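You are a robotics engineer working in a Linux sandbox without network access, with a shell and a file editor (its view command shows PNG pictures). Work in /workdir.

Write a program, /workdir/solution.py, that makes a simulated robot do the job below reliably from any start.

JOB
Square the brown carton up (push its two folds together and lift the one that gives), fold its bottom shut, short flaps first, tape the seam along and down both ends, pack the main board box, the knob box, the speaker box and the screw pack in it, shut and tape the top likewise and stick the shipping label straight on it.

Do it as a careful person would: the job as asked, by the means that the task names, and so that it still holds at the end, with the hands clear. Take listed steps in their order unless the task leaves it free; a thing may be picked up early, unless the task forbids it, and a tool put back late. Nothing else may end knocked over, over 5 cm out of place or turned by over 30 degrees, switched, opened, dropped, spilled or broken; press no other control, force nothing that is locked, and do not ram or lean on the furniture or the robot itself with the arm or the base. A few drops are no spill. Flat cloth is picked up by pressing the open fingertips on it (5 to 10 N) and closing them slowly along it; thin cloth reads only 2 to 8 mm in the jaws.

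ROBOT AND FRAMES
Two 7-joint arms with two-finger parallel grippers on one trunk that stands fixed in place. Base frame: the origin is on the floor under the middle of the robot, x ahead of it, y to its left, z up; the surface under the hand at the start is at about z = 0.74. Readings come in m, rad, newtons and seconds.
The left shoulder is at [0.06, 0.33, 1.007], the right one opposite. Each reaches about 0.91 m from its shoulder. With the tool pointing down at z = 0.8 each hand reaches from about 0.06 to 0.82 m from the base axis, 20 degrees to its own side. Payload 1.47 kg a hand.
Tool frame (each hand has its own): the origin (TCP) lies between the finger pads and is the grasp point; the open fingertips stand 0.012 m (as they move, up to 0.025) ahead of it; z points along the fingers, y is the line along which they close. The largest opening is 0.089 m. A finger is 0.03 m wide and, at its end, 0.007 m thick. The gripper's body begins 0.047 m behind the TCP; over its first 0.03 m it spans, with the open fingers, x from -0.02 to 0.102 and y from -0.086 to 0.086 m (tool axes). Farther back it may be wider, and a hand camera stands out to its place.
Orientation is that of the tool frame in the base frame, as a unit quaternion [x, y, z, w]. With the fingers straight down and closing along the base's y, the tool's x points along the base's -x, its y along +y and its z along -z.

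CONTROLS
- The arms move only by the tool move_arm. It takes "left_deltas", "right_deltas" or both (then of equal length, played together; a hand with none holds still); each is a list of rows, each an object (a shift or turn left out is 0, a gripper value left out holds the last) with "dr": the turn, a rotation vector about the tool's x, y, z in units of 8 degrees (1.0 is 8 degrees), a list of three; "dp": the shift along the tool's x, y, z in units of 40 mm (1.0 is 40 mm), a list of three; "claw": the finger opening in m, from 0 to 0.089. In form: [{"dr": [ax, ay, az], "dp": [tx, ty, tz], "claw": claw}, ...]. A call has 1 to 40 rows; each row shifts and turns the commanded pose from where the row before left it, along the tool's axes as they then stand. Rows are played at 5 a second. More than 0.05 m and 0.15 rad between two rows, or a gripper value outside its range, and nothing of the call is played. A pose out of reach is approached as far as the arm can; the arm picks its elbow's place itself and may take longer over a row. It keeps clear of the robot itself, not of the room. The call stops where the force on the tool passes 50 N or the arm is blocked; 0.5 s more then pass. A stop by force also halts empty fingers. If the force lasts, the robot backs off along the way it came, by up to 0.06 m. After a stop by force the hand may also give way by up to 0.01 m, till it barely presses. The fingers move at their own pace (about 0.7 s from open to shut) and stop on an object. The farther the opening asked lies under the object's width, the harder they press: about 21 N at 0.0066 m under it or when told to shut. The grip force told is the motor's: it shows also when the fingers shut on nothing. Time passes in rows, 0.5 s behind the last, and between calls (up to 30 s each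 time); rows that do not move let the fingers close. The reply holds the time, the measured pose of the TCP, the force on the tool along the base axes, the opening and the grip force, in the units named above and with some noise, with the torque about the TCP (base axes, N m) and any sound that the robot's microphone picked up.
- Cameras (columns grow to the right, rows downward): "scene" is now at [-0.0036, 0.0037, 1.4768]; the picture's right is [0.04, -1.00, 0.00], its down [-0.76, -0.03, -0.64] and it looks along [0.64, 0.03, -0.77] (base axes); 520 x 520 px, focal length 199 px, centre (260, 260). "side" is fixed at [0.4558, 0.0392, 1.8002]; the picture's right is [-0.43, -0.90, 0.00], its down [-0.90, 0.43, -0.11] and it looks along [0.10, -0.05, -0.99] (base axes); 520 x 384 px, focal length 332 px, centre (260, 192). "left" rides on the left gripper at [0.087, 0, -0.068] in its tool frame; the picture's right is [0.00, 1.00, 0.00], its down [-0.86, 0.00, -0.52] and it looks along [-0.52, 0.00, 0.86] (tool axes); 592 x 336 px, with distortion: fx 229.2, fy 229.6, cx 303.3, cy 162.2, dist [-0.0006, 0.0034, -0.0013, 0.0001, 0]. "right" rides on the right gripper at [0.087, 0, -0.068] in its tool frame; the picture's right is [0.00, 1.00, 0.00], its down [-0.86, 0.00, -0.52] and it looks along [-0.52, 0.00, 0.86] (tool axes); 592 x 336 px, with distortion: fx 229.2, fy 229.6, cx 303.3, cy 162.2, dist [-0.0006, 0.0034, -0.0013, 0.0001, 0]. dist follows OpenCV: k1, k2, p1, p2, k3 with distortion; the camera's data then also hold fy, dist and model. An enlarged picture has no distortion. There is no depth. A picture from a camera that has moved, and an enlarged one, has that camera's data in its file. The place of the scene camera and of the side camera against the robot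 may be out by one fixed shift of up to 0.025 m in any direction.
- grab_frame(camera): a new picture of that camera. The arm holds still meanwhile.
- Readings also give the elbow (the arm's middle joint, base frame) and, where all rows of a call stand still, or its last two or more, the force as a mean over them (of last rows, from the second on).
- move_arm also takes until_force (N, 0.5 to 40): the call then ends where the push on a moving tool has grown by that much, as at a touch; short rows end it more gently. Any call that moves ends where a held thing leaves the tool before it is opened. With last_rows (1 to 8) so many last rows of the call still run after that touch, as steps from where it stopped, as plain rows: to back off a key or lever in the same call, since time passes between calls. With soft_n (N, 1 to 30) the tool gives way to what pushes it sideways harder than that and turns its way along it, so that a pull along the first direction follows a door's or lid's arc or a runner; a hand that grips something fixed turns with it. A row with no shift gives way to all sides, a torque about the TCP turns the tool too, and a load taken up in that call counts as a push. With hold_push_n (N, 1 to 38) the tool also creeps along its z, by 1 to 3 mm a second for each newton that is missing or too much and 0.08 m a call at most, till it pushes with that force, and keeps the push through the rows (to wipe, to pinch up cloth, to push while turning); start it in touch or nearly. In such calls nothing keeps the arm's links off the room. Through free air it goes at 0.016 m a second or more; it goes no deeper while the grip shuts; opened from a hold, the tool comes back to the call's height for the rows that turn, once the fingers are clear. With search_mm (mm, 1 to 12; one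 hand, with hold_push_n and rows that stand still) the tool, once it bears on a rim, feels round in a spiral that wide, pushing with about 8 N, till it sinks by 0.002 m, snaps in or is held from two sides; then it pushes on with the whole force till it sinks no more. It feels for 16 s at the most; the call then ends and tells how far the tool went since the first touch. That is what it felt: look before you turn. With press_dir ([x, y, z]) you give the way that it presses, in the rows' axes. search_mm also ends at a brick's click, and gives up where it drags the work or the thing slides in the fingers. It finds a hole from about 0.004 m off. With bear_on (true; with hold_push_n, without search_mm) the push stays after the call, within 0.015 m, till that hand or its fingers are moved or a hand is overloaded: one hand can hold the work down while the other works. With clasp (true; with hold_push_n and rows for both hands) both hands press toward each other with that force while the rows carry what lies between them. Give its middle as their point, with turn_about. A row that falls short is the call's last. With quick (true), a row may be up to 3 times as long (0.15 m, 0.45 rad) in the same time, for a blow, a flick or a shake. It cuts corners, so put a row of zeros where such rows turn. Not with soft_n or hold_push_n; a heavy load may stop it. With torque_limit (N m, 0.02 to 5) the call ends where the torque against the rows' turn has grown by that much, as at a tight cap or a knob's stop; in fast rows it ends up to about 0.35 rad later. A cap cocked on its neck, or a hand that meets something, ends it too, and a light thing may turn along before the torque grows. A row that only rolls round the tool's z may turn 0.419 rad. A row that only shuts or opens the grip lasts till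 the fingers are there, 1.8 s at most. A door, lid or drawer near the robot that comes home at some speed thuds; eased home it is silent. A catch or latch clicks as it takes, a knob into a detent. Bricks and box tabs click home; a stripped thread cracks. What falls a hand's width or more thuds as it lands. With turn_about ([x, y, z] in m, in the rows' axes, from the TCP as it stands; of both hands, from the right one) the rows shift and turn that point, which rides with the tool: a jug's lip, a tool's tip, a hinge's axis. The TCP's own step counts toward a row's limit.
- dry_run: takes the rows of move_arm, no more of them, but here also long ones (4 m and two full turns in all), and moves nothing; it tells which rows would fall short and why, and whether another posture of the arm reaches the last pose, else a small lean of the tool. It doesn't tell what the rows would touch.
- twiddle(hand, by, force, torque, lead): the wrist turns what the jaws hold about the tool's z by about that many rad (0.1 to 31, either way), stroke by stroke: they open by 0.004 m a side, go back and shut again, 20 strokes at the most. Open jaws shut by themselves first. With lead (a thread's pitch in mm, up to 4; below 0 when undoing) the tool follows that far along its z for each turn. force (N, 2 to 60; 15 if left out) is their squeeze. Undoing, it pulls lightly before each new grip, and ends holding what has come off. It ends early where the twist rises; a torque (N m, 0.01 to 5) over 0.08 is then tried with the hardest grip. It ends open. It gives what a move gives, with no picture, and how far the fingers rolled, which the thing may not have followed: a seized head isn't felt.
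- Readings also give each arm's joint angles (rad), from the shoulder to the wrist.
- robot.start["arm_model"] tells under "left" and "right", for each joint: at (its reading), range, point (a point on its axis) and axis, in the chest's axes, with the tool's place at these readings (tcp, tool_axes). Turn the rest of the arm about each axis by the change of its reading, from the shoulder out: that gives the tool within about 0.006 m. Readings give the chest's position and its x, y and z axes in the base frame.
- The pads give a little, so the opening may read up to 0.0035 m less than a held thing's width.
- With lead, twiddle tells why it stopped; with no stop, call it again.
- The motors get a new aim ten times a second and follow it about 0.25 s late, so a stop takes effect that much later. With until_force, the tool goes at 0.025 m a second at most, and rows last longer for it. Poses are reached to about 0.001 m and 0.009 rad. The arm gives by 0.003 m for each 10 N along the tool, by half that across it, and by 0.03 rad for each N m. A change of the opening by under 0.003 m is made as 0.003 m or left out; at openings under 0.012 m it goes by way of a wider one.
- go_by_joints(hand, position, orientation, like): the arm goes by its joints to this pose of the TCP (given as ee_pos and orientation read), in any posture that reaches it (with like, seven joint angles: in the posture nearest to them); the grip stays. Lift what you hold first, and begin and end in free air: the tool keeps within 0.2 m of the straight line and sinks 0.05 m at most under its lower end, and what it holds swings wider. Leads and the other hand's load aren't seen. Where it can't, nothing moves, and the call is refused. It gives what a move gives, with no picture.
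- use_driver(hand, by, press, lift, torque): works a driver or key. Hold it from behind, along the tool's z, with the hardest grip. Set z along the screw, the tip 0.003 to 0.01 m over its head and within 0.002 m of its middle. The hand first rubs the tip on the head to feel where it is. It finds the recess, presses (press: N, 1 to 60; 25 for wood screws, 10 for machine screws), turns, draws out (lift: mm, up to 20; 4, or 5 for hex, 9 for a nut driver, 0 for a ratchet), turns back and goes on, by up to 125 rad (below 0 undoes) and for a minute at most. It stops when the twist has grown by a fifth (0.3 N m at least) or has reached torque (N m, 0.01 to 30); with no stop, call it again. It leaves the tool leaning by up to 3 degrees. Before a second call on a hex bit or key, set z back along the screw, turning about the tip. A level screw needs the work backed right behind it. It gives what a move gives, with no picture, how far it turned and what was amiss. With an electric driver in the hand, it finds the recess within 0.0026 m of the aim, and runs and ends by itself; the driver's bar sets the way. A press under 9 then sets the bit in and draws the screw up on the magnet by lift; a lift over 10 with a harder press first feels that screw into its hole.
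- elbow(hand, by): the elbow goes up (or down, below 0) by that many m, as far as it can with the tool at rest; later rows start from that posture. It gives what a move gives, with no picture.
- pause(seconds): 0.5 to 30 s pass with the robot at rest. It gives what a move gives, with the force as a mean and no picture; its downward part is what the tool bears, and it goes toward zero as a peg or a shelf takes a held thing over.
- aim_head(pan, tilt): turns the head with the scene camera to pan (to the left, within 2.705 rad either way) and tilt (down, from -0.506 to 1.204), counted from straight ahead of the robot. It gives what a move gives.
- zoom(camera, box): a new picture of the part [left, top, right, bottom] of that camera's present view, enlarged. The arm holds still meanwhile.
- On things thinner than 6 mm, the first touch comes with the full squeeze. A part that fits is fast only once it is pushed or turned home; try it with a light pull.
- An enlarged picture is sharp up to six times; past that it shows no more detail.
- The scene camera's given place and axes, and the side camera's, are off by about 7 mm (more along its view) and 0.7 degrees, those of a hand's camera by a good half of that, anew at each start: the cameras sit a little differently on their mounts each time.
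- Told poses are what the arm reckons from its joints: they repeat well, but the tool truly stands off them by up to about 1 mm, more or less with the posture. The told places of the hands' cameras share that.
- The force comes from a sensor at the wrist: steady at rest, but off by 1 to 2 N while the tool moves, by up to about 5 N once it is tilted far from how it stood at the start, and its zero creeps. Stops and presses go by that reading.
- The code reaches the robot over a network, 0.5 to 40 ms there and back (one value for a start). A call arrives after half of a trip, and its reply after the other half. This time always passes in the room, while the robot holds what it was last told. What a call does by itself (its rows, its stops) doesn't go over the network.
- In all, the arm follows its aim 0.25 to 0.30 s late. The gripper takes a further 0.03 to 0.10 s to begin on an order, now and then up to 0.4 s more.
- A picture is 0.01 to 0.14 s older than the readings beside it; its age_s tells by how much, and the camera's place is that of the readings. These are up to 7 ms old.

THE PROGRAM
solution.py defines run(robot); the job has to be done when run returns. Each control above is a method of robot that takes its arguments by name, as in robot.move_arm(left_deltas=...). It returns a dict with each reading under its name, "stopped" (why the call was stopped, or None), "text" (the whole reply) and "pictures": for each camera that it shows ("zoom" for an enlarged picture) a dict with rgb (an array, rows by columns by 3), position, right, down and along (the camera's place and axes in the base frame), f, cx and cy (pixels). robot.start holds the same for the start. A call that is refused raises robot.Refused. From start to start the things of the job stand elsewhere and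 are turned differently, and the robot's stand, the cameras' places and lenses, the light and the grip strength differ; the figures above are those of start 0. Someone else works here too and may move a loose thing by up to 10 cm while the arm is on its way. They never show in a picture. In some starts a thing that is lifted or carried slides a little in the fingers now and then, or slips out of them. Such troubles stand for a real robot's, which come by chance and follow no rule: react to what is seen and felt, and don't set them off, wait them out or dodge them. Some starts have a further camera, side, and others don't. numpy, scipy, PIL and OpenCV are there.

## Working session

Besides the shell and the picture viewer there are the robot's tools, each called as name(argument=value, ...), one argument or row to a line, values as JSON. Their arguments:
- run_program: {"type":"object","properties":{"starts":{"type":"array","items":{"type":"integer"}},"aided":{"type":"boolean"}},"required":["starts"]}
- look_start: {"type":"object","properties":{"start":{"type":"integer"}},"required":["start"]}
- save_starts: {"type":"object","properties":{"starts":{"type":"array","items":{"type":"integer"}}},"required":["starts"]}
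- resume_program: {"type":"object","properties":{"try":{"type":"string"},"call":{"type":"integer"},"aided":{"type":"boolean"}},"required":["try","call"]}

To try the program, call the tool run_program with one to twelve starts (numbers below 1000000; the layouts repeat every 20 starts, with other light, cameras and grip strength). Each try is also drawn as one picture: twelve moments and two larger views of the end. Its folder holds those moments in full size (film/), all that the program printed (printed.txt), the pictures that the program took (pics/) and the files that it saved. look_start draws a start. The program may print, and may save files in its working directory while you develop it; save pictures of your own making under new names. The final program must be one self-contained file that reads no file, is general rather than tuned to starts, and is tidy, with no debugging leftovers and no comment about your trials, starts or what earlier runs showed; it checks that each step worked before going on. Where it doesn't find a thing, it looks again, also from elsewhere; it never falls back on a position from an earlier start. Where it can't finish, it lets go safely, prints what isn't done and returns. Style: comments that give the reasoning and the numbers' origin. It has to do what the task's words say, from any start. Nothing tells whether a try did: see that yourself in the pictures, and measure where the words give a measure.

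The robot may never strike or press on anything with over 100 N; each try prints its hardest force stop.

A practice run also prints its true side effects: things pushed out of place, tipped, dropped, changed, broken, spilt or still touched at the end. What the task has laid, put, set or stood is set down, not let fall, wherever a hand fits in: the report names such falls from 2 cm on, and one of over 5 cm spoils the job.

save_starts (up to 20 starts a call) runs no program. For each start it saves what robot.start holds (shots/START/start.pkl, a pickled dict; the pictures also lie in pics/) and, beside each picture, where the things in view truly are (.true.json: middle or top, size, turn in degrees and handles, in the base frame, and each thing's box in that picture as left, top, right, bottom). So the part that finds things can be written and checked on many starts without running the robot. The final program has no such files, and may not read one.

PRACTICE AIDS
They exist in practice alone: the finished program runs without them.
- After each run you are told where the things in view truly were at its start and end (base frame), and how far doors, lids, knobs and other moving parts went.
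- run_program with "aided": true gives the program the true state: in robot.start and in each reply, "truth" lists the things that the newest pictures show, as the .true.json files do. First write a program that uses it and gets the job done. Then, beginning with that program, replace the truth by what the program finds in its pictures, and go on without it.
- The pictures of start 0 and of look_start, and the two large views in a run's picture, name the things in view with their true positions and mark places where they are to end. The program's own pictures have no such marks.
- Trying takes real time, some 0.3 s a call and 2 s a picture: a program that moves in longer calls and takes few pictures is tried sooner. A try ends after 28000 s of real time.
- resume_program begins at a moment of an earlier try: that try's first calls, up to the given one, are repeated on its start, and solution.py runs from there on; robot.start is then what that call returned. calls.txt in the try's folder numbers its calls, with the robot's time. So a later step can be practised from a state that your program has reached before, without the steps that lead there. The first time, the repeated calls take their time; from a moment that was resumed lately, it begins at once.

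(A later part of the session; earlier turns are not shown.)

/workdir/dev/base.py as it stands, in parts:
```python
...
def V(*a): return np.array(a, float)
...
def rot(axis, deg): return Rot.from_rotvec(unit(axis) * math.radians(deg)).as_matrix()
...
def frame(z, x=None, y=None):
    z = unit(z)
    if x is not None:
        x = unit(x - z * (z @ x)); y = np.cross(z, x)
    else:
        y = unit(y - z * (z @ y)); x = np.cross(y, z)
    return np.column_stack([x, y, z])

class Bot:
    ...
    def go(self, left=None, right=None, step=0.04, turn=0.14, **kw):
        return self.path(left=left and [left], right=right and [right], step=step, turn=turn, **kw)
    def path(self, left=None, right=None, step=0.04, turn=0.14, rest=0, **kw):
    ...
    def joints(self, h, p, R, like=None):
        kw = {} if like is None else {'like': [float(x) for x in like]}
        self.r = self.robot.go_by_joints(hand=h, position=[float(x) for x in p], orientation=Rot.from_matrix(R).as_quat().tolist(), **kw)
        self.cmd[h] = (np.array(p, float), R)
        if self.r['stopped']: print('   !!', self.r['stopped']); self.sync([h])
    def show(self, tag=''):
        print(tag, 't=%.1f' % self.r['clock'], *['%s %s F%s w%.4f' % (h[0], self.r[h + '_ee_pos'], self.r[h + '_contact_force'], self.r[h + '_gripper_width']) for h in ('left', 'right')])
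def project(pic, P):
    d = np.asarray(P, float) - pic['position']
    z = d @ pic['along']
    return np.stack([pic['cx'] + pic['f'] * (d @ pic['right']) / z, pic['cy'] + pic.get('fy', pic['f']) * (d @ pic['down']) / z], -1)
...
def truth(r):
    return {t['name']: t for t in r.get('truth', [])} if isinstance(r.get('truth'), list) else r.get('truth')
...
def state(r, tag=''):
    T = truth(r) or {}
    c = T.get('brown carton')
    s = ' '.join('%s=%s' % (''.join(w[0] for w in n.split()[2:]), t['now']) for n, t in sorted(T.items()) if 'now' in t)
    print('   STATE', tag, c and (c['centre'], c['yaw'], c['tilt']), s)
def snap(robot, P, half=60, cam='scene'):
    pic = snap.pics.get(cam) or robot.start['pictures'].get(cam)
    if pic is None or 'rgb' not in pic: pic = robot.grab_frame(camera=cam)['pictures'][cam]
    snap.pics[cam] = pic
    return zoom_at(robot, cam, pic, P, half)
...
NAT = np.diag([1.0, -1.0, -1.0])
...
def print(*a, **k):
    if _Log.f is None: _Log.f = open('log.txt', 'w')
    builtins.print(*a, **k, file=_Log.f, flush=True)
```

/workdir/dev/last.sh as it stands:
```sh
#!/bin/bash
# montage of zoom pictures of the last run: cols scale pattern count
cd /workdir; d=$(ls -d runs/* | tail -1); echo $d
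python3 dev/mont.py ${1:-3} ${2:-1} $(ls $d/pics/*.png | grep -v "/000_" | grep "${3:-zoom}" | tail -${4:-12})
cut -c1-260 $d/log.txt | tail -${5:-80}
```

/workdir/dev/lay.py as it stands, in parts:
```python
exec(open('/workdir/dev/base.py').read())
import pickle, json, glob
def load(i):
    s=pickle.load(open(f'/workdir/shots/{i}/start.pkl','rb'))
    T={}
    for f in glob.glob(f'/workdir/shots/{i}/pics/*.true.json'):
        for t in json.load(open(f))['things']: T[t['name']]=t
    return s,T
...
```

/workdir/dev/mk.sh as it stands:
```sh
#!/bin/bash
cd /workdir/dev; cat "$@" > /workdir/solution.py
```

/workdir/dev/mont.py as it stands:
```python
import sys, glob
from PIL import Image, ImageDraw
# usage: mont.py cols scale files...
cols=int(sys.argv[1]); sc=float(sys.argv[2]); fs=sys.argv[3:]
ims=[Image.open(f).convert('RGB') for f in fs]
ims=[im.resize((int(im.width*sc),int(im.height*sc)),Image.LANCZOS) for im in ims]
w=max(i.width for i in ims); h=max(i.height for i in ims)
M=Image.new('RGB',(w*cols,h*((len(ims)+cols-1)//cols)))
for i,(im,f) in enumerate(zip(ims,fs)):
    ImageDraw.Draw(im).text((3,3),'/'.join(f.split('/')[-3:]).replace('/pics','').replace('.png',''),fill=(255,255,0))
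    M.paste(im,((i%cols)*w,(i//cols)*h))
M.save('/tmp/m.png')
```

```bash
cd /workdir; dev/last.sh 3 0.7
```

```text
runs/007_start5
   !! ['stopped in row 5 (left hand): the force on the tool changed by as much as was asked']
L touch t=11.2 l [0.5091, 0.0476, 0.7645] F[-0.2, 0.0, 0.6] w0.0000 r [0.5258, -0.4046, 0.7752] F[1.0, -0.2, 0.8] w0.0000
   !! ['stopped in row 3 (right hand): the force on the tool changed by as much as was asked']
R touch t=12.2 l [0.5092, 0.0476, 0.7645] F[0.1, 0.2, 0.4] w0.0000 r [0.526, -0.4037, 0.7747] F[-0.5, 0.4, 1.5] w0.0000
0.0009025590356042112 0.013039735736893321
in t=13.2 l [0.5095, 0.0395, 0.7655] F[0.0, 0.1, -0.1] w0.0000 r [0.5244, -0.3974, 0.7752] F[0.4, 0.0, 0.1] w0.0000
in t=15.4 l [0.5095, 0.0399, 0.7655] F[0.0, 2.4, 0.1] w0.0000 r [0.5241, -0.3883, 0.7755] F[0.4, -1.7, -0.7] w0.0000
th 4 t=16.5 l [0.5094, 0.0401, 0.7658] F[0.1, 1.7, 0.5] w0.0000 r [0.5248, -0.3868, 0.7754] F[0.7, -0.5, 0.6] w0.0000
   STATE  ([0.514, -0.084, 0.742], -88.0, 0) bbf=0.0 btf=0.0 bw=178.0 fbf=0.0 ftf=0.0 lbf=0.0 ltf=0.0 lw=2.0
th 7 t=17.9 l [0.5096, 0.0394, 0.7655] F[0.2, 0.3, -0.2] w0.0000 r [0.5245, -0.3852, 0.7832] F[0.3, 0.1, -0.1] w0.0000
   STATE  ([0.514, -0.087, 0.742], -88.0, 0) bbf=0.0 btf=0.0 bw=178.0 fbf=0.0 ftf=0.0 lbf=0.0 ltf=0.0 lw=2.0
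th 10 t=19.2 l [0.5092, 0.0397, 0.7653] F[0.1, 0.2, 0.0] w0.0000 r [0.5246, -0.3828, 0.7916] F[0.4, 0.5, 0.0] w0.0000
   STATE  ([0.514, -0.087, 0.742], -88.0, 0) bbf=0.0 btf=0.0 bw=178.0 fbf=0.0 ftf=0.0 lbf=0.0 ltf=0.0 lw=2.0
th 15 t=20.8 l [0.5095, 0.0394, 0.7657] F[0.1, 0.4, -0.1] w0.0000 r [0.5242, -0.3798, 0.8044] F[0.3, 0.2, -0.3] w0.0000
   STATE  ([0.513, -0.087, 0.742], -88.0, 0) bbf=0.0 btf=0.0 bw=178.0 fbf=0.0 ftf=0.0 lbf=0.0 ltf=0.0 lw=2.0
th 20 t=22.3 l [0.5095, 0.0384, 0.7658] F[0.3, 0.7, -0.1] w0.0000 r [0.5242, -0.3757, 0.8173] F[0.4, 0.0, -0.5] w0.0000
   STATE  ([0.513, -0.088, 0.742], -88.0, 0) bbf=0.0 btf=0.0 bw=178.0 fbf=0.0 ftf=0.0 lbf=0.0 ltf=0.0 lw=2.0
th 30 t=24.3 l [0.5099, 0.0357, 0.7664] F[0.4, 0.9, 0.0] w0.0000 r [0.5237, -0.366, 0.8401] F[0.6, 0.0, -0.2] w0.0000
   STATE  ([0.513, -0.092, 0.742], -88.0, 0) bbf=0.0 btf=0.0 bw=178.0 fbf=0.0 ftf=0.0 lbf=0.0 ltf=0.0 lw=2.0
th 40 t=26.1 l [0.51, 0.0308, 0.7663] F[0.3, 1.0, -0.1] w0.0000 r [0.5233, -0.3572, 0.8611] F[0.4, -0.6, -0.4] w0.0000
   STATE  ([0.513, -0.099, 0.742], -88.0, 0) bbf=0.0 btf=0.0 bw=178.0 fbf=0.0 ftf=0.0 lbf=0.0 ltf=0.0 lw=2.0
th 50 t=27.8 l [0.5102, 0.0248, 0.766] F[0.4, 1.2, -0.1] w0.0000 r [0.5234, -0.3454, 0.8799] F[0.7, -0.4, -0.9] w0.0000
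   STATE  ([0.513, -0.105, 0.742], -88.0, 0) bbf=0.0 btf=0.0 bw=178.0 fbf=0.0 ftf=0.0 lbf=0.0 ltf=0.0 lw=2.0
th 60 t=29.6 l [0.5108, 0.0175, 0.7667] F[1.4, 1.4, 2.1] w0.0000 r [0.5224, -0.3326, 0.8944] F[0.5, 0.0, -0.6] w0.0000
   STATE  ([0.514, -0.111, 0.742], -88.0, 0) btf=0.0 bw=178.0 fbf=0.0 ftf=0.0 lbf=0.0 ltf=0.0 lw=2.0 rbf=-0.0
th 70 t=31.4 l [0.5107, 0.0102, 0.7657] F[0.3, 2.0, 0.3] w0.0000 r [0.5225, -0.3175, 0.9049] F[0.4, 0.1, -0.8] w0.0000
   STATE  ([0.514, -0.12, 0.742], -88.0, 0) bbf=0.0 btf=0.0 bw=178.0 fbf=0.0 ftf=0.0 lbf=0.0 ltf=0.0 lw=2.0
th 80 t=32.9 l [0.5107, 0.0007, 0.7661] F[0.6, 1.8, -0.1] w0.0000 r [0.5219, -0.3017, 0.9107] F[0.5, -0.1, -0.9] w0.0000
   STATE  ([0.514, -0.129, 0.742], -88.0, 0) bbf=0.0 btf=0.0 bw=178.0 fbf=0.0 ftf=0.0 lbf=0.0 ltf=0.0 lw=2.0
th 90 t=34.4 l [0.5115, -0.0092, 0.7656] F[0.5, 2.1, 0.2] w0.0000 r [0.5211, -0.2853, 0.9115] F[0.6, -0.2, -0.8] w0.0000
   STATE  ([0.515, -0.139, 0.742], -88.0, 0) bbf=0.0 btf=0.0 bw=178.0 fbf=0.0 ftf=0.0 lbf=0.0 ltf=0.0 lw=2.0
 t=36.8 l [0.5115, -0.0091, 0.7656] F[0.4, 1.9, 0.2] w0.0000 r [0.5219, -0.3148, 0.9114] F[0.6, -0.1, -1.1] w0.0000
   STATE  ([0.515, -0.139, 0.742], -88.0, 0) bbf=0.0 btf=0.0 bw=178.0 fbf=0.0 ftf=0.0 lbf=0.0 ltf=0.0 lw=2.0 rbf=-0.0
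 t=40.4 l [0.5116, -0.0091, 0.7655] F[0.6, 2.0, -0.2] w0.0000 r [0.5241, -0.3751, 0.9112] F[0.6, -0.1, -1.1] w0.0000
   STATE  ([0.515, -0.139, 0.742], -88.0, 0) bw=178.0 fbf=0.0 ftf=0.0 lbf=0.0 ltf=0.0 lw=2.0 rbf=-0.0
   STATE  ([0.515, -0.139, 0.742], -88.0, 0) bw=178.0 fbf=0.0 ftf=0.0 lbf=0.0 ltf=0.0 lw=2.0 rbf=-0.0
```

View /tmp/m.png

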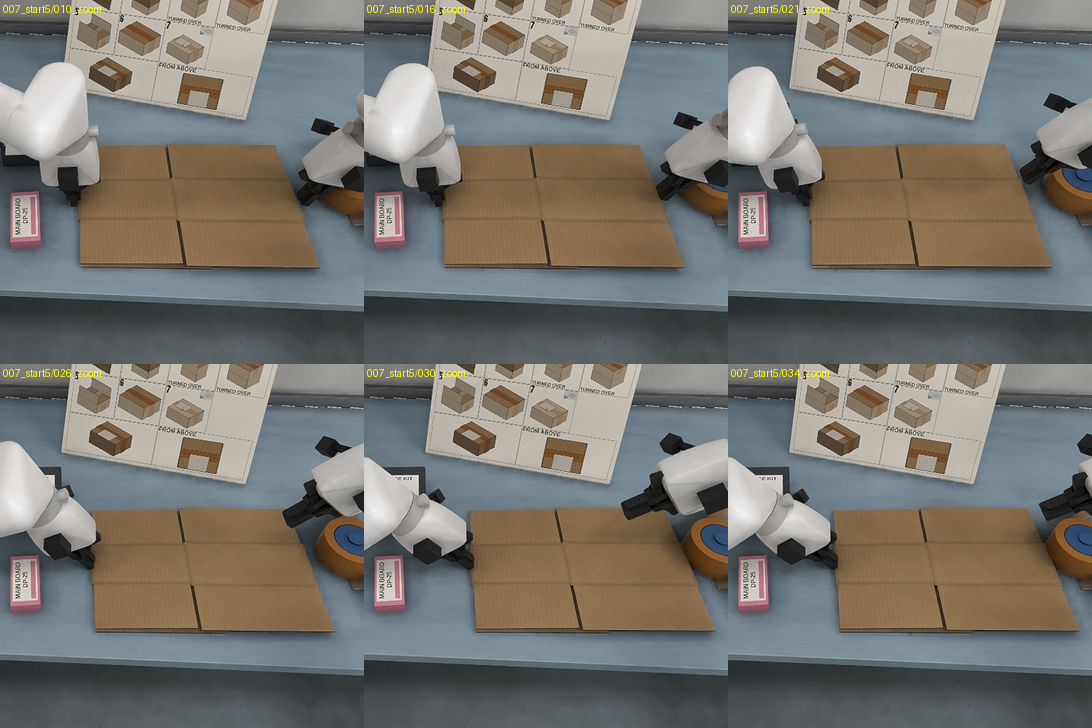

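run_program(
  starts=[10],
  aided=true,
)

```text
start 10: the program ran to its end; ended at 53 s after 29 calls; force stops 0; side effects: sk carton right is still touched; sk carton left is still touched; picture: runs/008_start10/film.png
truly, at the start (base frame, m): brown carton middle [0.445, -0.116, 0.742], turned -88.0 degrees; main board box middle [0.423, 0.09, 0.753], turned 17.0 degrees; brown carton inside top [0.403, -0.117, 0.833], turned -88.0 degrees; knob box middle [0.45, 0.229, 0.754], turned 26.0 degrees; speaker box middle [0.584, 0.296, 0.755], turned 97.0 degrees; screw pack middle [0.566, 0.136, 0.756], turned -119.0 degrees; shipping label middle [0.676, 0.129, 0.815], turned -84.0 degrees; brown carton left wall middle [0.444, -0.091, 0.749], turned to 2.0 degrees (shut 90.0, open 0.0); brown carton left bottom flap middle [0.354, -0.094, 0.749], turned to 0.0 degrees (shut 90.0, open 0.0); brown carton front bottom flap middle [0.351, -0.119, 0.742], turned to 0.0 degrees (shut 90.0, open 0.0); brown carton left top flap middle [0.534, -0.087, 0.749], turned to 0.0 degrees (shut 90.0, open 0.0); brown carton front top flap middle [0.539, -0.112, 0.742], turned to 0.0 degrees (shut 90.0, open 0.0); brown carton back wall middle [0.452, -0.295, 0.752], turned to 178.0 degrees (shut 90.0, open 0.0); brown carton back bottom flap middle [0.358, -0.299, 0.752], turned to 0.0 degrees (shut 90.0, open 0.0); brown carton back top flap middle [0.546, -0.292, 0.752], turned to 0.0 degrees (shut 90.0, open 0.0); label feeder middle [0.702, 0.131, 0.777], turned -84.0 degrees
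truly, at the end (base frame, m): brown carton middle [0.448, -0.174, 0.746], turned -88.0 degrees; main board box middle [0.424, 0.083, 0.753], turned 17.0 degrees; brown carton inside top [0.406, -0.172, 0.838], turned -88.0 degrees; knob box middle [0.45, 0.229, 0.754], turned 26.0 degrees; speaker box middle [0.584, 0.296, 0.755], turned 97.0 degrees; screw pack middle [0.566, 0.136, 0.756], turned -119.0 degrees; shipping label middle [0.676, 0.129, 0.815], turned -84.0 degrees; brown carton left wall middle [0.445, -0.104, 0.822], turned to 57.0 degrees (shut 90.0, open 0.0); brown carton right wall middle [0.454, -0.337, 0.829], turned to 57.0 degrees (shut 90.0, open 0.0); brown carton left bottom flap middle [0.356, -0.107, 0.822], turned to 0.0 degrees (shut 90.0, open 0.0); brown carton left top flap middle [0.535, -0.1, 0.822], turned to 0.0 degrees (shut 90.0, open 0.0); brown carton back wall middle [0.451, -0.266, 0.904], turned to 123.0 degrees (shut 90.0, open 0.0); brown carton right bottom flap middle [0.364, -0.34, 0.828], turned to -0.0 degrees (shut 90.0, open 0.0); brown carton right top flap middle [0.544, -0.333, 0.828], turned to -0.0 degrees (shut 90.0, open 0.0); brown carton front bottom flap middle [0.354, -0.177, 0.746], turned to 0.0 degrees (shut 90.0, open 0.0); brown carton front top flap middle [0.542, -0.171, 0.746], turned to 0.0 degrees (shut 90.0, open 0.0)
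truly, parts that move: brown carton left wall turns from 90 (shut) to 0 (open) degrees: 2 at the start, 2 to 91.2 on the way, 57 at the end; brown carton left bottom flap turns from 90 (shut) to 0 (open) degrees: 0 at the start, 0 to 0 on the way, 0 at the end; brown carton front bottom flap turns from 90 (shut) to 0 (open) degrees: 0 at the start, 0 to 0 on the way, 0 at the end; brown carton left top flap turns from 90 (shut) to 0 (open) degrees: 0 at the start, 0 to 0 on the way, 0 at the end; brown carton front top flap turns from 90 (shut) to 0 (open) degrees: 0 at the start, 0 to 0 on the way, 0 at the end; brown carton back wall turns from 90 (shut) to 0 (open) degrees: 178 at the start, 88.8 to 178 on the way, 123 at the end; brown carton back bottom flap turns from 90 (shut) to 0 (open) degrees: 0 at the start, 0 to 0 on the way, 0 at the end; brown carton back top flap turns from 90 (shut) to 0 (open) degrees: 0 at the start, 0 to 0.1 on the way, 0.1 at the end
```

```bash
cd /workdir; dev/last.sh 3 0.7
```

```text
runs/008_start10
   !! ['stopped in row 5 (left hand): the force on the tool changed by as much as was asked']
L touch t=12.4 l [0.4414, 0.0179, 0.7648] F[0.0, -0.2, 0.2] w0.0000 r [0.4556, -0.4341, 0.7735] F[0.0, 0.1, -0.1] w0.0000
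   !! ['stopped in row 5 (right hand): the force on the tool changed by as much as was asked']
R touch t=13.9 l [0.4413, 0.018, 0.7648] F[-0.1, -0.1, 0.1] w0.0000 r [0.456, -0.4341, 0.7646] F[0.4, 0.4, 0.6] w0.0000
0.0012025590356042892 0.002939735736893212
in t=14.9 l [0.4405, 0.0089, 0.7656] F[-0.2, 0.0, 0.1] w0.0000 r [0.4555, -0.4264, 0.7656] F[-0.2, -0.3, -0.1] w0.0000
in t=17.1 l [0.4408, 0.0123, 0.7656] F[-0.1, 5.3, 1.6] w0.0000 r [0.4553, -0.4205, 0.7665] F[0.3, -6.2, -0.9] w0.0000
th 4 t=18.4 l [0.4412, 0.0131, 0.7655] F[0.1, 6.7, 1.7] w0.0000 r [0.4551, -0.4203, 0.7759] F[0.3, -6.9, -0.3] w0.0000
   STATE  ([0.445, -0.11, 0.745], -88.0, 1) bbf=0.0 btf=0.0 bw=178.0 fbf=0.0 ftf=0.0 lbf=0.0 ltf=0.0 lw=2.0
th 7 t=19.7 l [0.4412, 0.0148, 0.7654] F[-0.6, 6.7, 0.7] w0.0000 r [0.4552, -0.4187, 0.7847] F[0.4, -6.9, 0.0] w0.0000
   STATE  ([0.445, -0.108, 0.747], -88.0, 3) bbf=0.0 btf=0.0 bw=177.9 fbf=0.0 ftf=0.0 lbf=0.0 ltf=0.0 lw=2.1
th 10 t=21.1 l [0.441, 0.0151, 0.7653] F[-0.8, 9.0, 0.6] w0.0000 r [0.4561, -0.4181, 0.7929] F[0.3, -9.4, 0.1] w0.0000
   STATE  ([0.445, -0.108, 0.75], -88.0, 4) bbf=0.0 btf=0.0 bw=177.9 fbf=0.0 ftf=0.0 lbf=0.0 ltf=0.0 lw=2.1
th 15 t=22.7 l [0.4411, 0.0167, 0.7651] F[-1.7, 11.4, 1.9] w0.0000 r [0.4555, -0.4161, 0.8072] F[0.5, -12.1, 0.7] w0.0000
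   STATE  ([0.445, -0.107, 0.754], -88.0, 6) bbf=0.0 btf=0.0 bw=177.9 fbf=0.0 ftf=0.0 lbf=0.0 ltf=0.0 lw=2.1
th 20 t=24.2 l [0.4404, 0.0153, 0.7649] F[-1.0, 10.8, -0.2] w0.0000 r [0.4557, -0.4109, 0.8196] F[0.0, -10.6, 1.8] w0.0000
   STATE  ([0.445, -0.11, 0.742], -88.0, 0) bbf=0.0 btf=0.0 bw=159.7 fbf=0.0 ftf=0.0 lbf=0.0 ltf=0.0 lw=20.3
th 30 t=26.2 l [0.4414, 0.0144, 0.7649] F[-0.2, 13.1, -0.5] w0.0000 r [0.4565, -0.4021, 0.8442] F[0.7, -11.4, 4.3] w0.0000
   STATE  ([0.446, -0.112, 0.742], -88.0, 0) bbf=0.0 btf=0.0 bw=150.3 fbf=0.0 ftf=0.0 lbf=0.0 ltf=0.0 lw=29.7 rbf=-0.0
th 40 t=27.9 l [0.4417, 0.0094, 0.7643] F[-0.7, 13.7, -0.4] w0.0000 r [0.4558, -0.3932, 0.8667] F[0.5, -11.1, 5.9] w0.0000
   STATE  ([0.446, -0.119, 0.743], -88.0, 0) bbf=0.0 btf=0.0 bw=140.9 fbf=0.0 ftf=0.0 lbf=0.0 ltf=0.0 lw=39.1 rbf=-0.0
th 50 t=29.7 l [0.4422, 0.0024, 0.765] F[-0.8, 11.3, -1.4] w0.0000 r [0.4561, -0.3811, 0.8851] F[0.1, -9.7, 7.8] w0.0000
   STATE  ([0.447, -0.129, 0.743], -88.0, 1) bbf=0.0 btf=0.0 bw=130.4 fbf=0.0 ftf=0.0 lbf=0.0 ltf=0.0 lw=49.6 rbf=-0.0
th 60 t=31.4 l [0.4426, -0.0047, 0.7648] F[-0.4, 11.6, -1.5] w0.0000 r [0.4556, -0.3678, 0.9007] F[0.5, -9.3, 9.9] w0.0000
   STATE  ([0.448, -0.137, 0.743], -88.0, 1) bbf=0.0 btf=0.0 bw=121.3 fbf=0.0 ftf=0.0 lbf=0.0 ltf=0.0 lw=58.7 rbf=-0.0
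th 70 t=33.2 l [0.443, -0.0128, 0.7641] F[-0.9, 12.2, -1.2] w0.0000 r [0.4555, -0.353, 0.9133] F[-0.4, -9.0, 14.6] w0.0000
   STATE  ([0.448, -0.147, 0.744], -87.0, 1) bbf=0.0 btf=0.0 bw=112.0 fbf=0.0 ftf=0.0 lbf=0.0 ltf=0.0 lw=68.1 rbf=-0.0
th 80 t=34.8 l [0.4442, -0.0217, 0.7659] F[-1.0, 13.5, 2.7] w0.0000 r [0.4554, -0.3362, 0.9212] F[0.0, -7.5, 19.8] w0.0000
   STATE  ([0.449, -0.158, 0.745], -88.0, 2) bbf=0.0 btf=0.0 bw=101.4 fbf=0.0 ftf=0.0 lbf=0.0 ltf=0.0 lw=78.6 rbf=-0.0
th 90 t=36.3 l [0.4427, -0.0387, 0.7654] F[0.2, 1.3, 0.6] w0.0000 r [0.4512, -0.3141, 0.9118] F[0.1, -1.3, 0.1] w0.0000
   STATE  ([0.449, -0.179, 0.742], -88.0, 0) bbf=0.0 bw=88.8 fbf=0.0 lbf=0.0 ltf=0.0 lw=91.2 rbf=-0.0 rtf=-0.0 rw=91.2
 t=38.7 l [0.4424, -0.0388, 0.765] F[-0.2, 0.4, -0.1] w0.0000 r [0.4524, -0.3439, 0.9124] F[0.1, -1.0, 0.2] w0.0000
   STATE  ([0.449, -0.176, 0.744], -88.0, 1) bbf=0.0 bw=101.3 fbf=0.0 lbf=0.0 ltf=0.0 lw=78.7 rbf=-0.0 rtf=-0.0 rw=78.7
 t=42.2 l [0.4424, -0.0389, 0.765] F[-0.3, 0.2, 0.0] w0.0000 r [0.4546, -0.404, 0.9124] F[0.1, -0.6, -0.1] w0.0000
   STATE  ([0.448, -0.174, 0.746], -88.0, 2) bbf=0.0 btf=0.0 bw=123.0 fbf=0.0 ftf=0.0 lbf=0.0 ltf=0.0 lw=57.0 rbf=-0.0
   STATE  ([0.448, -0.174, 0.746], -88.0, 2) bbf=0.0 btf=0.1 bw=123.0 fbf=0.0 ftf=0.0 lbf=0.0 ltf=0.0 lw=57.0 rbf=-0.0
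```

View /tmp/m.png

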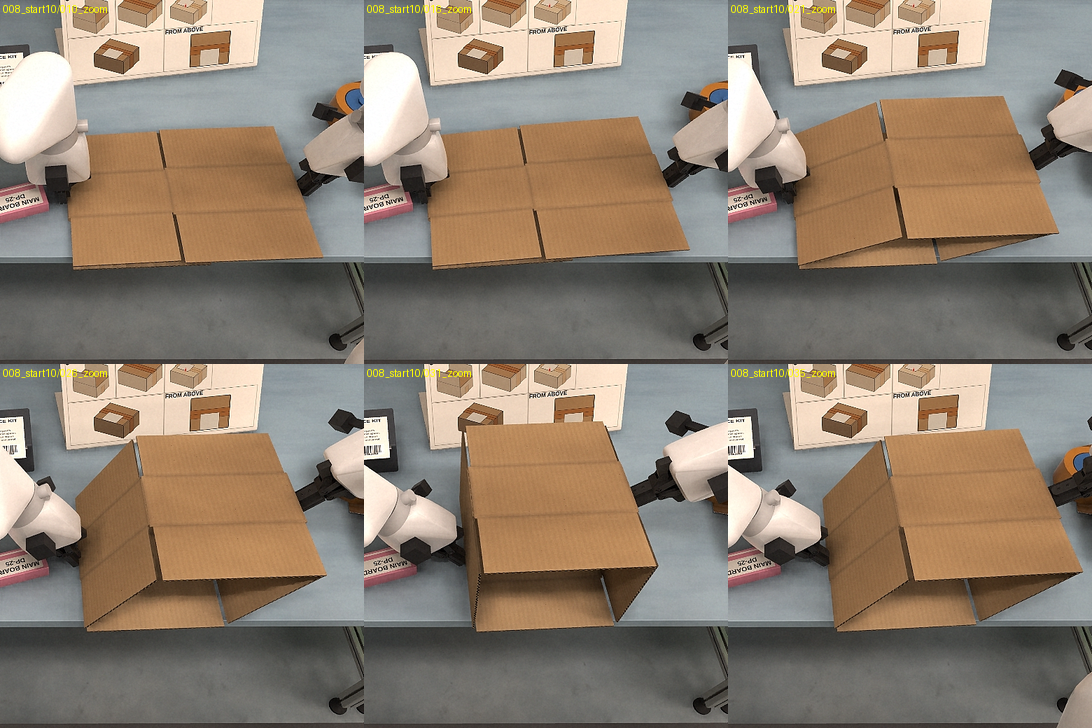

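```bash
cd /workdir/dev && tail -9 ../runs/008_start10/calls.txt && cat > e4.py <<'EOF'
TABLE = 0.74
def tipped(point, R, local):
    return (point - R @ V(*local), R)
def run(robot):
    b = Bot(robot); b.show()
    r = robot.grab_frame(camera='scene'); snap.pics['scene'] = r['pictures']['scene']
    T = truth(r); c = T['brown carton']; state(r)
    o = V(c['centre'][0], c['centre'][1], 0.74); ex = rot(Z, c['yaw'] + 90) @ X; ey = np.cross(Z, ex)
    def lean(side, deg):
        return frame(-Z * math.cos(math.radians(deg)) - side * ey * math.sin(math.radians(deg)), x=ex)
    cl, cr = (0, 0.007, 0.0243), (0, -0.007, 0.0243)
    mid = o + Z * 0.08
    sh = -ey * 0.05
    b.go(left=(b.cmd['left'][0] + sh, None), right=(b.cmd['right'][0] + sh, None), step=0.01)
    o = o + sh
    b.go(left=tipped(o + ey * 0.117 + Z * 0.014, lean(1, 52), cl), step=0.005); b.show()
    H = o - ey * 0.115 + Z * 0.002
    def at(th):
        a = math.radians(th)
        d = -ey * math.cos(a) + Z * math.sin(a)
        return tipped(H + d * 0.16, lean(-1, 50), cr)
    now = 90
    for top in (90, 105, 120):
        b.path(right=[at(t) for t in np.linspace(now, top, 10)], step=0.008, rest=2); b.show('top %d' % top); state(snap(robot, mid, 80))
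        for t in (top - 15, top - 30, top - 45, 40, 25):
            b.path(right=[at(t)], step=0.008, rest=2); b.show('back %d' % t); state(b.r)
        state(robot.pause(seconds=5))
        now = 25
    b.path(right=[at(t) for t in np.linspace(now, 120, 10)], step=0.008, rest=2); b.show('top %d' % top); state(robot.pause(seconds=20))
    b.path(right=[at(t) for t in np.linspace(120, 25, 10)], step=0.008, rest=2);  state(snap(robot, mid, 80))
EOF
./mk.sh base.py kin.py e4.py
```

```text
21 31.4 s zoom
22 33.2 s move_arm
23 34.8 s move_arm
24 36.3 s move_arm
25 36.3 s zoom
26 38.7 s move_arm
27 42.2 s move_arm
28 42.2 s zoom
29 52.7 s pause
```

resume_program(
  try="008_start10",
  call=24,
  aided=true,
)

```text
start 10: the program ran to its end; ended at 146 s after 31 calls; force stops 0; side effects: none; picture: runs/009_start10/film.png
truly, at the start (base frame, m): brown carton middle [0.445, -0.116, 0.742], turned -88.0 degrees; main board box middle [0.423, 0.09, 0.753], turned 17.0 degrees; brown carton inside top [0.403, -0.117, 0.833], turned -88.0 degrees; knob box middle [0.45, 0.229, 0.754], turned 26.0 degrees; speaker box middle [0.584, 0.296, 0.755], turned 97.0 degrees; screw pack middle [0.566, 0.136, 0.756], turned -119.0 degrees; shipping label middle [0.676, 0.129, 0.815], turned -84.0 degrees; brown carton left wall middle [0.444, -0.091, 0.749], turned to 2.0 degrees (shut 90.0, open 0.0); brown carton left bottom flap middle [0.354, -0.094, 0.749], turned to 0.0 degrees (shut 90.0, open 0.0); brown carton front bottom flap middle [0.351, -0.119, 0.742], turned to 0.0 degrees (shut 90.0, open 0.0); brown carton left top flap middle [0.534, -0.087, 0.749], turned to 0.0 degrees (shut 90.0, open 0.0); brown carton front top flap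 middle [0.539, -0.112, 0.742], turned to 0.0 degrees (shut 90.0, open 0.0); brown carton back wall middle [0.452, -0.295, 0.752], turned to 178.0 degrees (shut 90.0, open 0.0); brown carton back bottom flap middle [0.358, -0.299, 0.752], turned to 0.0 degrees (shut 90.0, open 0.0); brown carton back top flap middle [0.546, -0.292, 0.752], turned to 0.0 degrees (shut 90.0, open 0.0); label feeder middle [0.702, 0.131, 0.777], turned -84.0 degrees
truly, at the end (base frame, m): brown carton middle [0.456, -0.264, 0.742], turned -88.0 degrees; main board box middle [0.424, 0.083, 0.753], turned 17.0 degrees; brown carton inside top [0.414, -0.266, 0.833], turned -88.0 degrees; knob box middle [0.45, 0.229, 0.754], turned 26.0 degrees; speaker box middle [0.584, 0.296, 0.755], turned 97.0 degrees; screw pack middle [0.566, 0.136, 0.756], turned -119.0 degrees; shipping label middle [0.676, 0.129, 0.815], turned -84.0 degrees; brown carton left wall middle [0.451, -0.139, 0.833], turned to 95.1 degrees (shut 90.0, open 0.0); brown carton left bottom flap middle [0.361, -0.142, 0.833], turned to 0.0 degrees (shut 90.0, open 0.0); brown carton left top flap middle [0.541, -0.136, 0.833], turned to 0.0 degrees (shut 90.0, open 0.0); brown carton right wall middle [0.46, -0.373, 0.834], turned to 95.1 degrees (shut 90.0, open 0.0); brown carton right bottom flap middle [0.37, -0.376, 0.833], turned to -0.0 degrees (shut 90.0, open 0.0); blue tape gun middle [0.581, -0.57, 0.769], turned -13.0 degrees; brown carton right top flap middle [0.549, -0.37, 0.833], turned to 0.0 degrees (shut 90.0, open 0.0); brown carton front bottom flap middle [0.362, -0.267, 0.742], turned to -0.0 degrees (shut 90.0, open 0.0); brown carton front top flap middle [0.549, -0.261, 0.742], turned to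 0.5 degrees (shut 90.0, open 0.0)
truly, parts that move: brown carton left wall turns from 90 (shut) to 0 (open) degrees: 2 at the start, 2 to 135 on the way, 95.1 at the end; brown carton left bottom flap turns from 90 (shut) to 0 (open) degrees: 0 at the start, 0 to 0 on the way, 0 at the end; brown carton front bottom flap turns from 90 (shut) to 0 (open) degrees: 0 at the start, 0 to 0 on the way, -0 at the end; brown carton left top flap turns from 90 (shut) to 0 (open) degrees: 0 at the start, 0 to 0 on the way, 0 at the end; brown carton front top flap turns from 90 (shut) to 0 (open) degrees: 0 at the start, 0 to 0.5 on the way, 0.5 at the end; brown carton back wall turns from 90 (shut) to 0 (open) degrees: 178 at the start, 45 to 178 on the way, 45 at the end; brown carton back bottom flap turns from 90 (shut) to 0 (open) degrees: 0 at the start, 0 to 0.1 on the way, 0.1 at the end; brown carton back top flap turns from 90 (shut) to 0 (open) degrees: 0 at the start, 0 to 0.1 on the way, 0.1 at the end
```

```bash
cd /workdir; dev/last.sh 4 0.6 zoom 4
```

```text
runs/009_start10
 t=36.3 l [0.4425, -0.0387, 0.7654] F[0.2, 1.3, 0.6] w0.0000 r [0.4514, -0.3141, 0.9117] F[0.1, -1.3, 0.1] w0.0000
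   STATE  ([0.449, -0.179, 0.742], -88.0, 0) bbf=0.0 btf=0.0 bw=88.8 fbf=0.0 ftf=0.0 lbf=0.0 ltf=0.0 lw=91.2 rbf=-0.0
 t=39.7 l [0.4448, -0.089, 0.7632] F[0.2, 0.5, -0.1] w0.0000 r [0.4528, -0.3643, 0.9117] F[-0.1, -0.9, -0.1] w0.0000
top 90 t=42.6 l [0.4444, -0.0891, 0.7631] F[-0.3, 0.6, -0.5] w0.0000 r [0.4555, -0.3676, 0.9118] F[0.0, -0.9, 0.3] w0.0000
   STATE  ([0.452, -0.23, 0.742], -87.0, 0) bbf=0.0 bw=89.6 fbf=0.0 lbf=0.0 ltf=0.0 lw=90.4 rbf=-0.0 rtf=-0.0 rw=90.4
back 75 t=44.8 l [0.4445, -0.0892, 0.7631] F[-0.2, 0.3, -0.2] w0.0000 r [0.4573, -0.4088, 0.9067] F[0.2, -0.6, -0.3] w0.0000
   STATE  ([0.452, -0.228, 0.743], -87.0, 1) bbf=0.0 btf=0.1 bw=105.3 lbf=0.0 ltf=0.0 lw=74.7 rbf=-0.0 rtf=-0.0 rw=74.7
back 60 t=46.9 l [0.4445, -0.0893, 0.7631] F[-0.2, 0.1, -0.2] w0.0000 r [0.4581, -0.447, 0.8903] F[0.0, -0.4, -0.7] w0.0000
   STATE  ([0.452, -0.226, 0.742], -88.0, 0) bbf=0.0 btf=0.1 bw=119.2 lbf=0.0 ltf=0.0 lw=60.8 rbf=-0.0 rtf=-0.0 rw=60.8
back 45 t=49.1 l [0.4445, -0.0893, 0.7631] F[-0.2, -0.2, -0.2] w0.0000 r [0.4595, -0.4806, 0.865] F[0.2, -0.3, 0.0] w0.0000
   STATE  ([0.451, -0.225, 0.742], -88.0, 0) bbf=0.0 btf=0.1 bw=133.7 lbf=0.0 ltf=0.0 lw=46.3 rbf=-0.0 rtf=-0.0 rw=46.3
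back 40 t=50.4 l [0.4445, -0.0893, 0.7631] F[-0.1, -0.2, -0.3] w0.0000 r [0.4605, -0.4889, 0.8545] F[0.1, 0.0, -0.5] w0.0000
   STATE  ([0.451, -0.225, 0.742], -88.0, 0) bbf=0.0 btf=0.1 bw=138.2 lbf=0.0 ltf=0.0 lw=41.8 rbf=-0.0 rtf=-0.0 rw=41.8
back 25 t=52.6 l [0.4445, -0.0893, 0.7631] F[0.0, -0.1, -0.4] w0.0000 r [0.4607, -0.5119, 0.8197] F[0.1, 0.2, 0.3] w0.0000
   STATE  ([0.451, -0.225, 0.742], -88.0, 0) bbf=0.0 btf=0.1 bw=150.7 lbf=0.0 ltf=0.0 lw=29.3 rbf=-0.0 rtf=-0.0 rw=29.3
   STATE  ([0.451, -0.225, 0.742], -88.0, 0) bbf=0.0 btf=0.1 bw=150.7 lbf=0.0 ltf=0.0 lw=29.3 rbf=-0.0 rtf=-0.0 rw=29.3
top 105 t=66.4 l [0.4452, -0.0884, 0.7631] F[-0.1, 2.5, -1.7] w0.0000 r [0.4542, -0.3264, 0.9068] F[-0.2, -3.0, 0.1] w0.0000
   STATE  ([0.453, -0.234, 0.743], -88.0, 0) bbf=0.0 bw=72.8 fbf=0.0 lbf=0.0 ltf=0.0 lw=107.2 rbf=-0.0 rtf=-0.0 rw=107.2
back 90 t=68.6 l [0.4445, -0.0892, 0.7633] F[0.0, 0.1, -0.3] w0.0000 r [0.4557, -0.367, 0.9124] F[0.1, -0.7, -0.2] w0.0000
   STATE  ([0.453, -0.23, 0.742], -87.0, 0) bbf=0.0 bw=89.2 fbf=0.0 lbf=0.0 ltf=0.0 lw=90.8 rbf=-0.0 rtf=-0.0 rw=90.8
back 75 t=70.7 l [0.4445, -0.0892, 0.7632] F[-0.3, 0.2, -0.3] w0.0000 r [0.457, -0.4079, 0.907] F[0.2, -0.7, -0.3] w0.0000
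   STATE  ([0.453, -0.228, 0.742], -88.0, 0) bbf=0.0 bw=104.2 fbf=0.0 lbf=0.0 ltf=0.0 lw=75.8 rbf=-0.0 rtf=-0.0 rw=75.8
back 60 t=72.9 l [0.4445, -0.0893, 0.7632] F[-0.1, -0.2, -0.4] w0.0000 r [0.4587, -0.4465, 0.8902] F[0.0, -0.3, -0.3] w0.0000
   STATE  ([0.453, -0.227, 0.742], -88.0, 0) bbf=0.0 btf=0.1 bw=118.8 lbf=0.0 ltf=0.0 lw=61.2 rbf=-0.0 rtf=-0.0 rw=61.2
back 40 t=75.2 l [0.4445, -0.0893, 0.7632] F[-0.1, -0.2, -0.4] w0.0000 r [0.4599, -0.4889, 0.8548] F[-0.1, -0.1, 0.0] w0.0000
   STATE  ([0.453, -0.227, 0.742], -88.0, 0) bbf=0.1 btf=0.1 bw=137.7 lbf=0.0 ltf=0.0 lw=42.3 rbf=-0.0 rtf=-0.0 rw=42.3
back 25 t=77.4 l [0.4445, -0.0893, 0.7632] F[-0.1, -0.1, -0.3] w0.0000 r [0.4605, -0.5115, 0.8198] F[-0.1, 0.1, -0.2] w0.0000
   STATE  ([0.453, -0.227, 0.742], -88.0, 0) bw=143.5 fbf=0.0 lbf=0.0 ltf=0.0 lw=36.5 rbf=-0.0 rtf=-0.0 rw=36.5
   STATE  ([0.453, -0.227, 0.742], -88.0, 0) bw=143.5 fbf=0.0 lbf=0.0 ltf=0.0 lw=36.5 rbf=-0.0 rtf=-0.0 rw=36.5
top 120 t=91.2 l [0.4457, -0.0876, 0.7619] F[0.0, 3.2, -2.4] w0.0000 r [0.4533, -0.2878, 0.892] F[-0.2, -3.9, 1.8] w0.0000
   STATE  ([0.455, -0.264, 0.751], -88.0, 4) bbf=0.1 bw=45.0 fbf=0.0 lbf=0.0 ltf=0.0 lw=135.0 rbf=-0.0 rtf=0.0 rw=135.0
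back 105 t=93.4 l [0.4451, -0.089, 0.7627] F[-0.2, -0.1, -0.4] w0.0000 r [0.4538, -0.3251, 0.907] F[0.1, -0.4, 0.1] w0.0000
   STATE  ([0.455, -0.264, 0.742], -88.0, 0) bbf=0.1 btf=0.1 bw=62.6 lbf=0.0 ltf=0.0 lw=117.4 rbf=-0.0 rtf=0.0 rw=117.4
back 90 t=95.6 l [0.4451, -0.089, 0.7626] F[-0.3, -0.1, -0.5] w0.0000 r [0.4556, -0.3661, 0.9123] F[0.0, -0.4, 0.1] w0.0000
   STATE  ([0.455, -0.264, 0.742], -88.0, 0) bbf=0.1 btf=0.1 bw=76.7 lbf=0.0 ltf=0.0 lw=103.3 rbf=-0.0 rtf=0.0 rw=103.3
back 75 t=97.7 l [0.4451, -0.089, 0.7626] F[-0.2, -0.1, -0.5] w0.0000 r [0.4568, -0.4076, 0.9068] F[0.0, -0.2, 0.0] w0.0000
   STATE  ([0.454, -0.264, 0.742], -88.0, 0) bbf=0.1 btf=0.1 bw=91.6 lbf=0.0 ltf=0.0 lw=88.4 rbf=-0.0 rtf=0.0 rw=88.4
back 40 t=101.2 l [0.4451, -0.089, 0.7626] F[-0.1, -0.2, -0.3] w0.0000 r [0.4599, -0.4881, 0.8541] F[0.0, 0.0, -0.1] w0.0000
   STATE  ([0.454, -0.264, 0.742], -88.0, 0) bbf=0.1 bw=112.8 lbf=0.0 ltf=0.0 lw=67.2 rbf=-0.0 rtf=0.0 rw=67.2
back 25 t=103.4 l [0.4451, -0.089, 0.7626] F[-0.2, 0.0, -0.4] w0.0000 r [0.4608, -0.5104, 0.8191] F[0.0, 0.4, 0.2] w0.0000
   STATE  ([0.454, -0.264, 0.742], -88.0, 0) bw=112.8 fbf=0.0 lbf=0.0 ltf=0.0 lw=67.2 rbf=-0.0 rtf=0.0 rw=67.2
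   STATE  ([0.454, -0.264, 0.742], -88.0, 0) bw=112.8 fbf=0.0 lbf=0.0 ltf=0.0 lw=67.2 rbf=-0.0 rtf=0.0 rw=67.2
top 120 t=117.3 l [0.4456, -0.0875, 0.7618] F[-0.1, 3.5, -2.8] w0.0000 r [0.4534, -0.2873, 0.8918] F[-0.2, -4.5, 2.4] w0.0000
   STATE  ([0.456, -0.264, 0.751], -88.0, 4) bbf=0.1 bw=45.0 fbf=0.0 lbf=0.0 ltf=0.0 lw=135.0 rbf=-0.0 rtf=0.0 rw=135.0
   STATE  ([0.456, -0.264, 0.742], -88.0, 0) fbf=-0.0 ftf=0.5 lbf=0.0 ltf=0.0 lw=95.1 rbf=-0.0 rtf=0.0 rw=95.1
```

View /tmp/m.png

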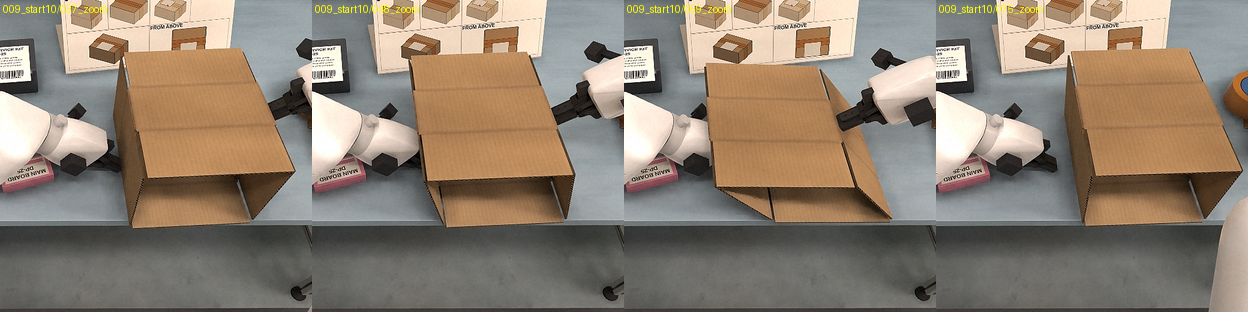

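```bash
cd /workdir/dev
cat > pio.py <<'EOF'
exec(open('/workdir/dev/base.py').read()); del print
import json, pickle, glob
from PIL import Image
def loadpic(f):
    f=f.replace('.png',''); p=json.load(open(f+'.json'))
    for k in ('position','right','down','along','dist'):
        if k in p: p[k]=np.array(p[k])
    p['rgb']=np.array(Image.open(f+'.png').convert('RGB')); return p
def plan(pic,o,ex,ey,u0,u1,v0,v1,res):
    us=np.arange(u0,u1,res); vs=np.arange(v1,v0,-res)
    P=o+us[None,:,None]*ex+vs[:,None,None]*ey
    uv=project(pic,P).astype(np.float32)
    return cv2.remap(pic['rgb'],uv[...,0]-0.5,uv[...,1]-0.5,cv2.INTER_CUBIC)
def grid(im,u0,v1,res,step=0.02):
    im=im.copy()
    for k in range(-50,50):
        c=int(round((k*step-u0)/res)); r=int(round((v1-k*step)/res))
        if 0<=c<im.shape[1]:
            im[:,c]=im[:,c]*0.6+V(255,255,0)*0.4; cv2.putText(im,'%d'%round(k*step*1000),(c+2,12),0,0.4,(255,255,255))
        if 0<=r<im.shape[0]:
            im[r]=im[r]*0.6+V(255,255,0)*0.4; cv2.putText(im,'%d'%round(k*step*1000),(2,r-2),0,0.4,(255,255,255))
    return im
def save(im,f='/tmp/m.png'): Image.fromarray(im).save(f)
EOF
cat > t2.py <<'EOF'
exec(open('/workdir/dev/pio.py').read())
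R=rot(Z,4.0); o=V(0.466,-0.527,0.796)
a=plan(loadpic('../runs/004_start15/pics/015_zoom'),o,R@X,R@Y,-0.17,0.17,-0.07,0.08,0.0003)
b=plan(loadpic('../runs/004_start15/pics/021_zoom'),o,R@X,R@Y,-0.17,0.17,-0.07,0.08,0.0003)
save(np.vstack([grid(a,-0.17,0.08,0.0003),grid(b,-0.17,0.08,0.0003)]))
EOF
python3 t2.py
```

```text
(no output)
```

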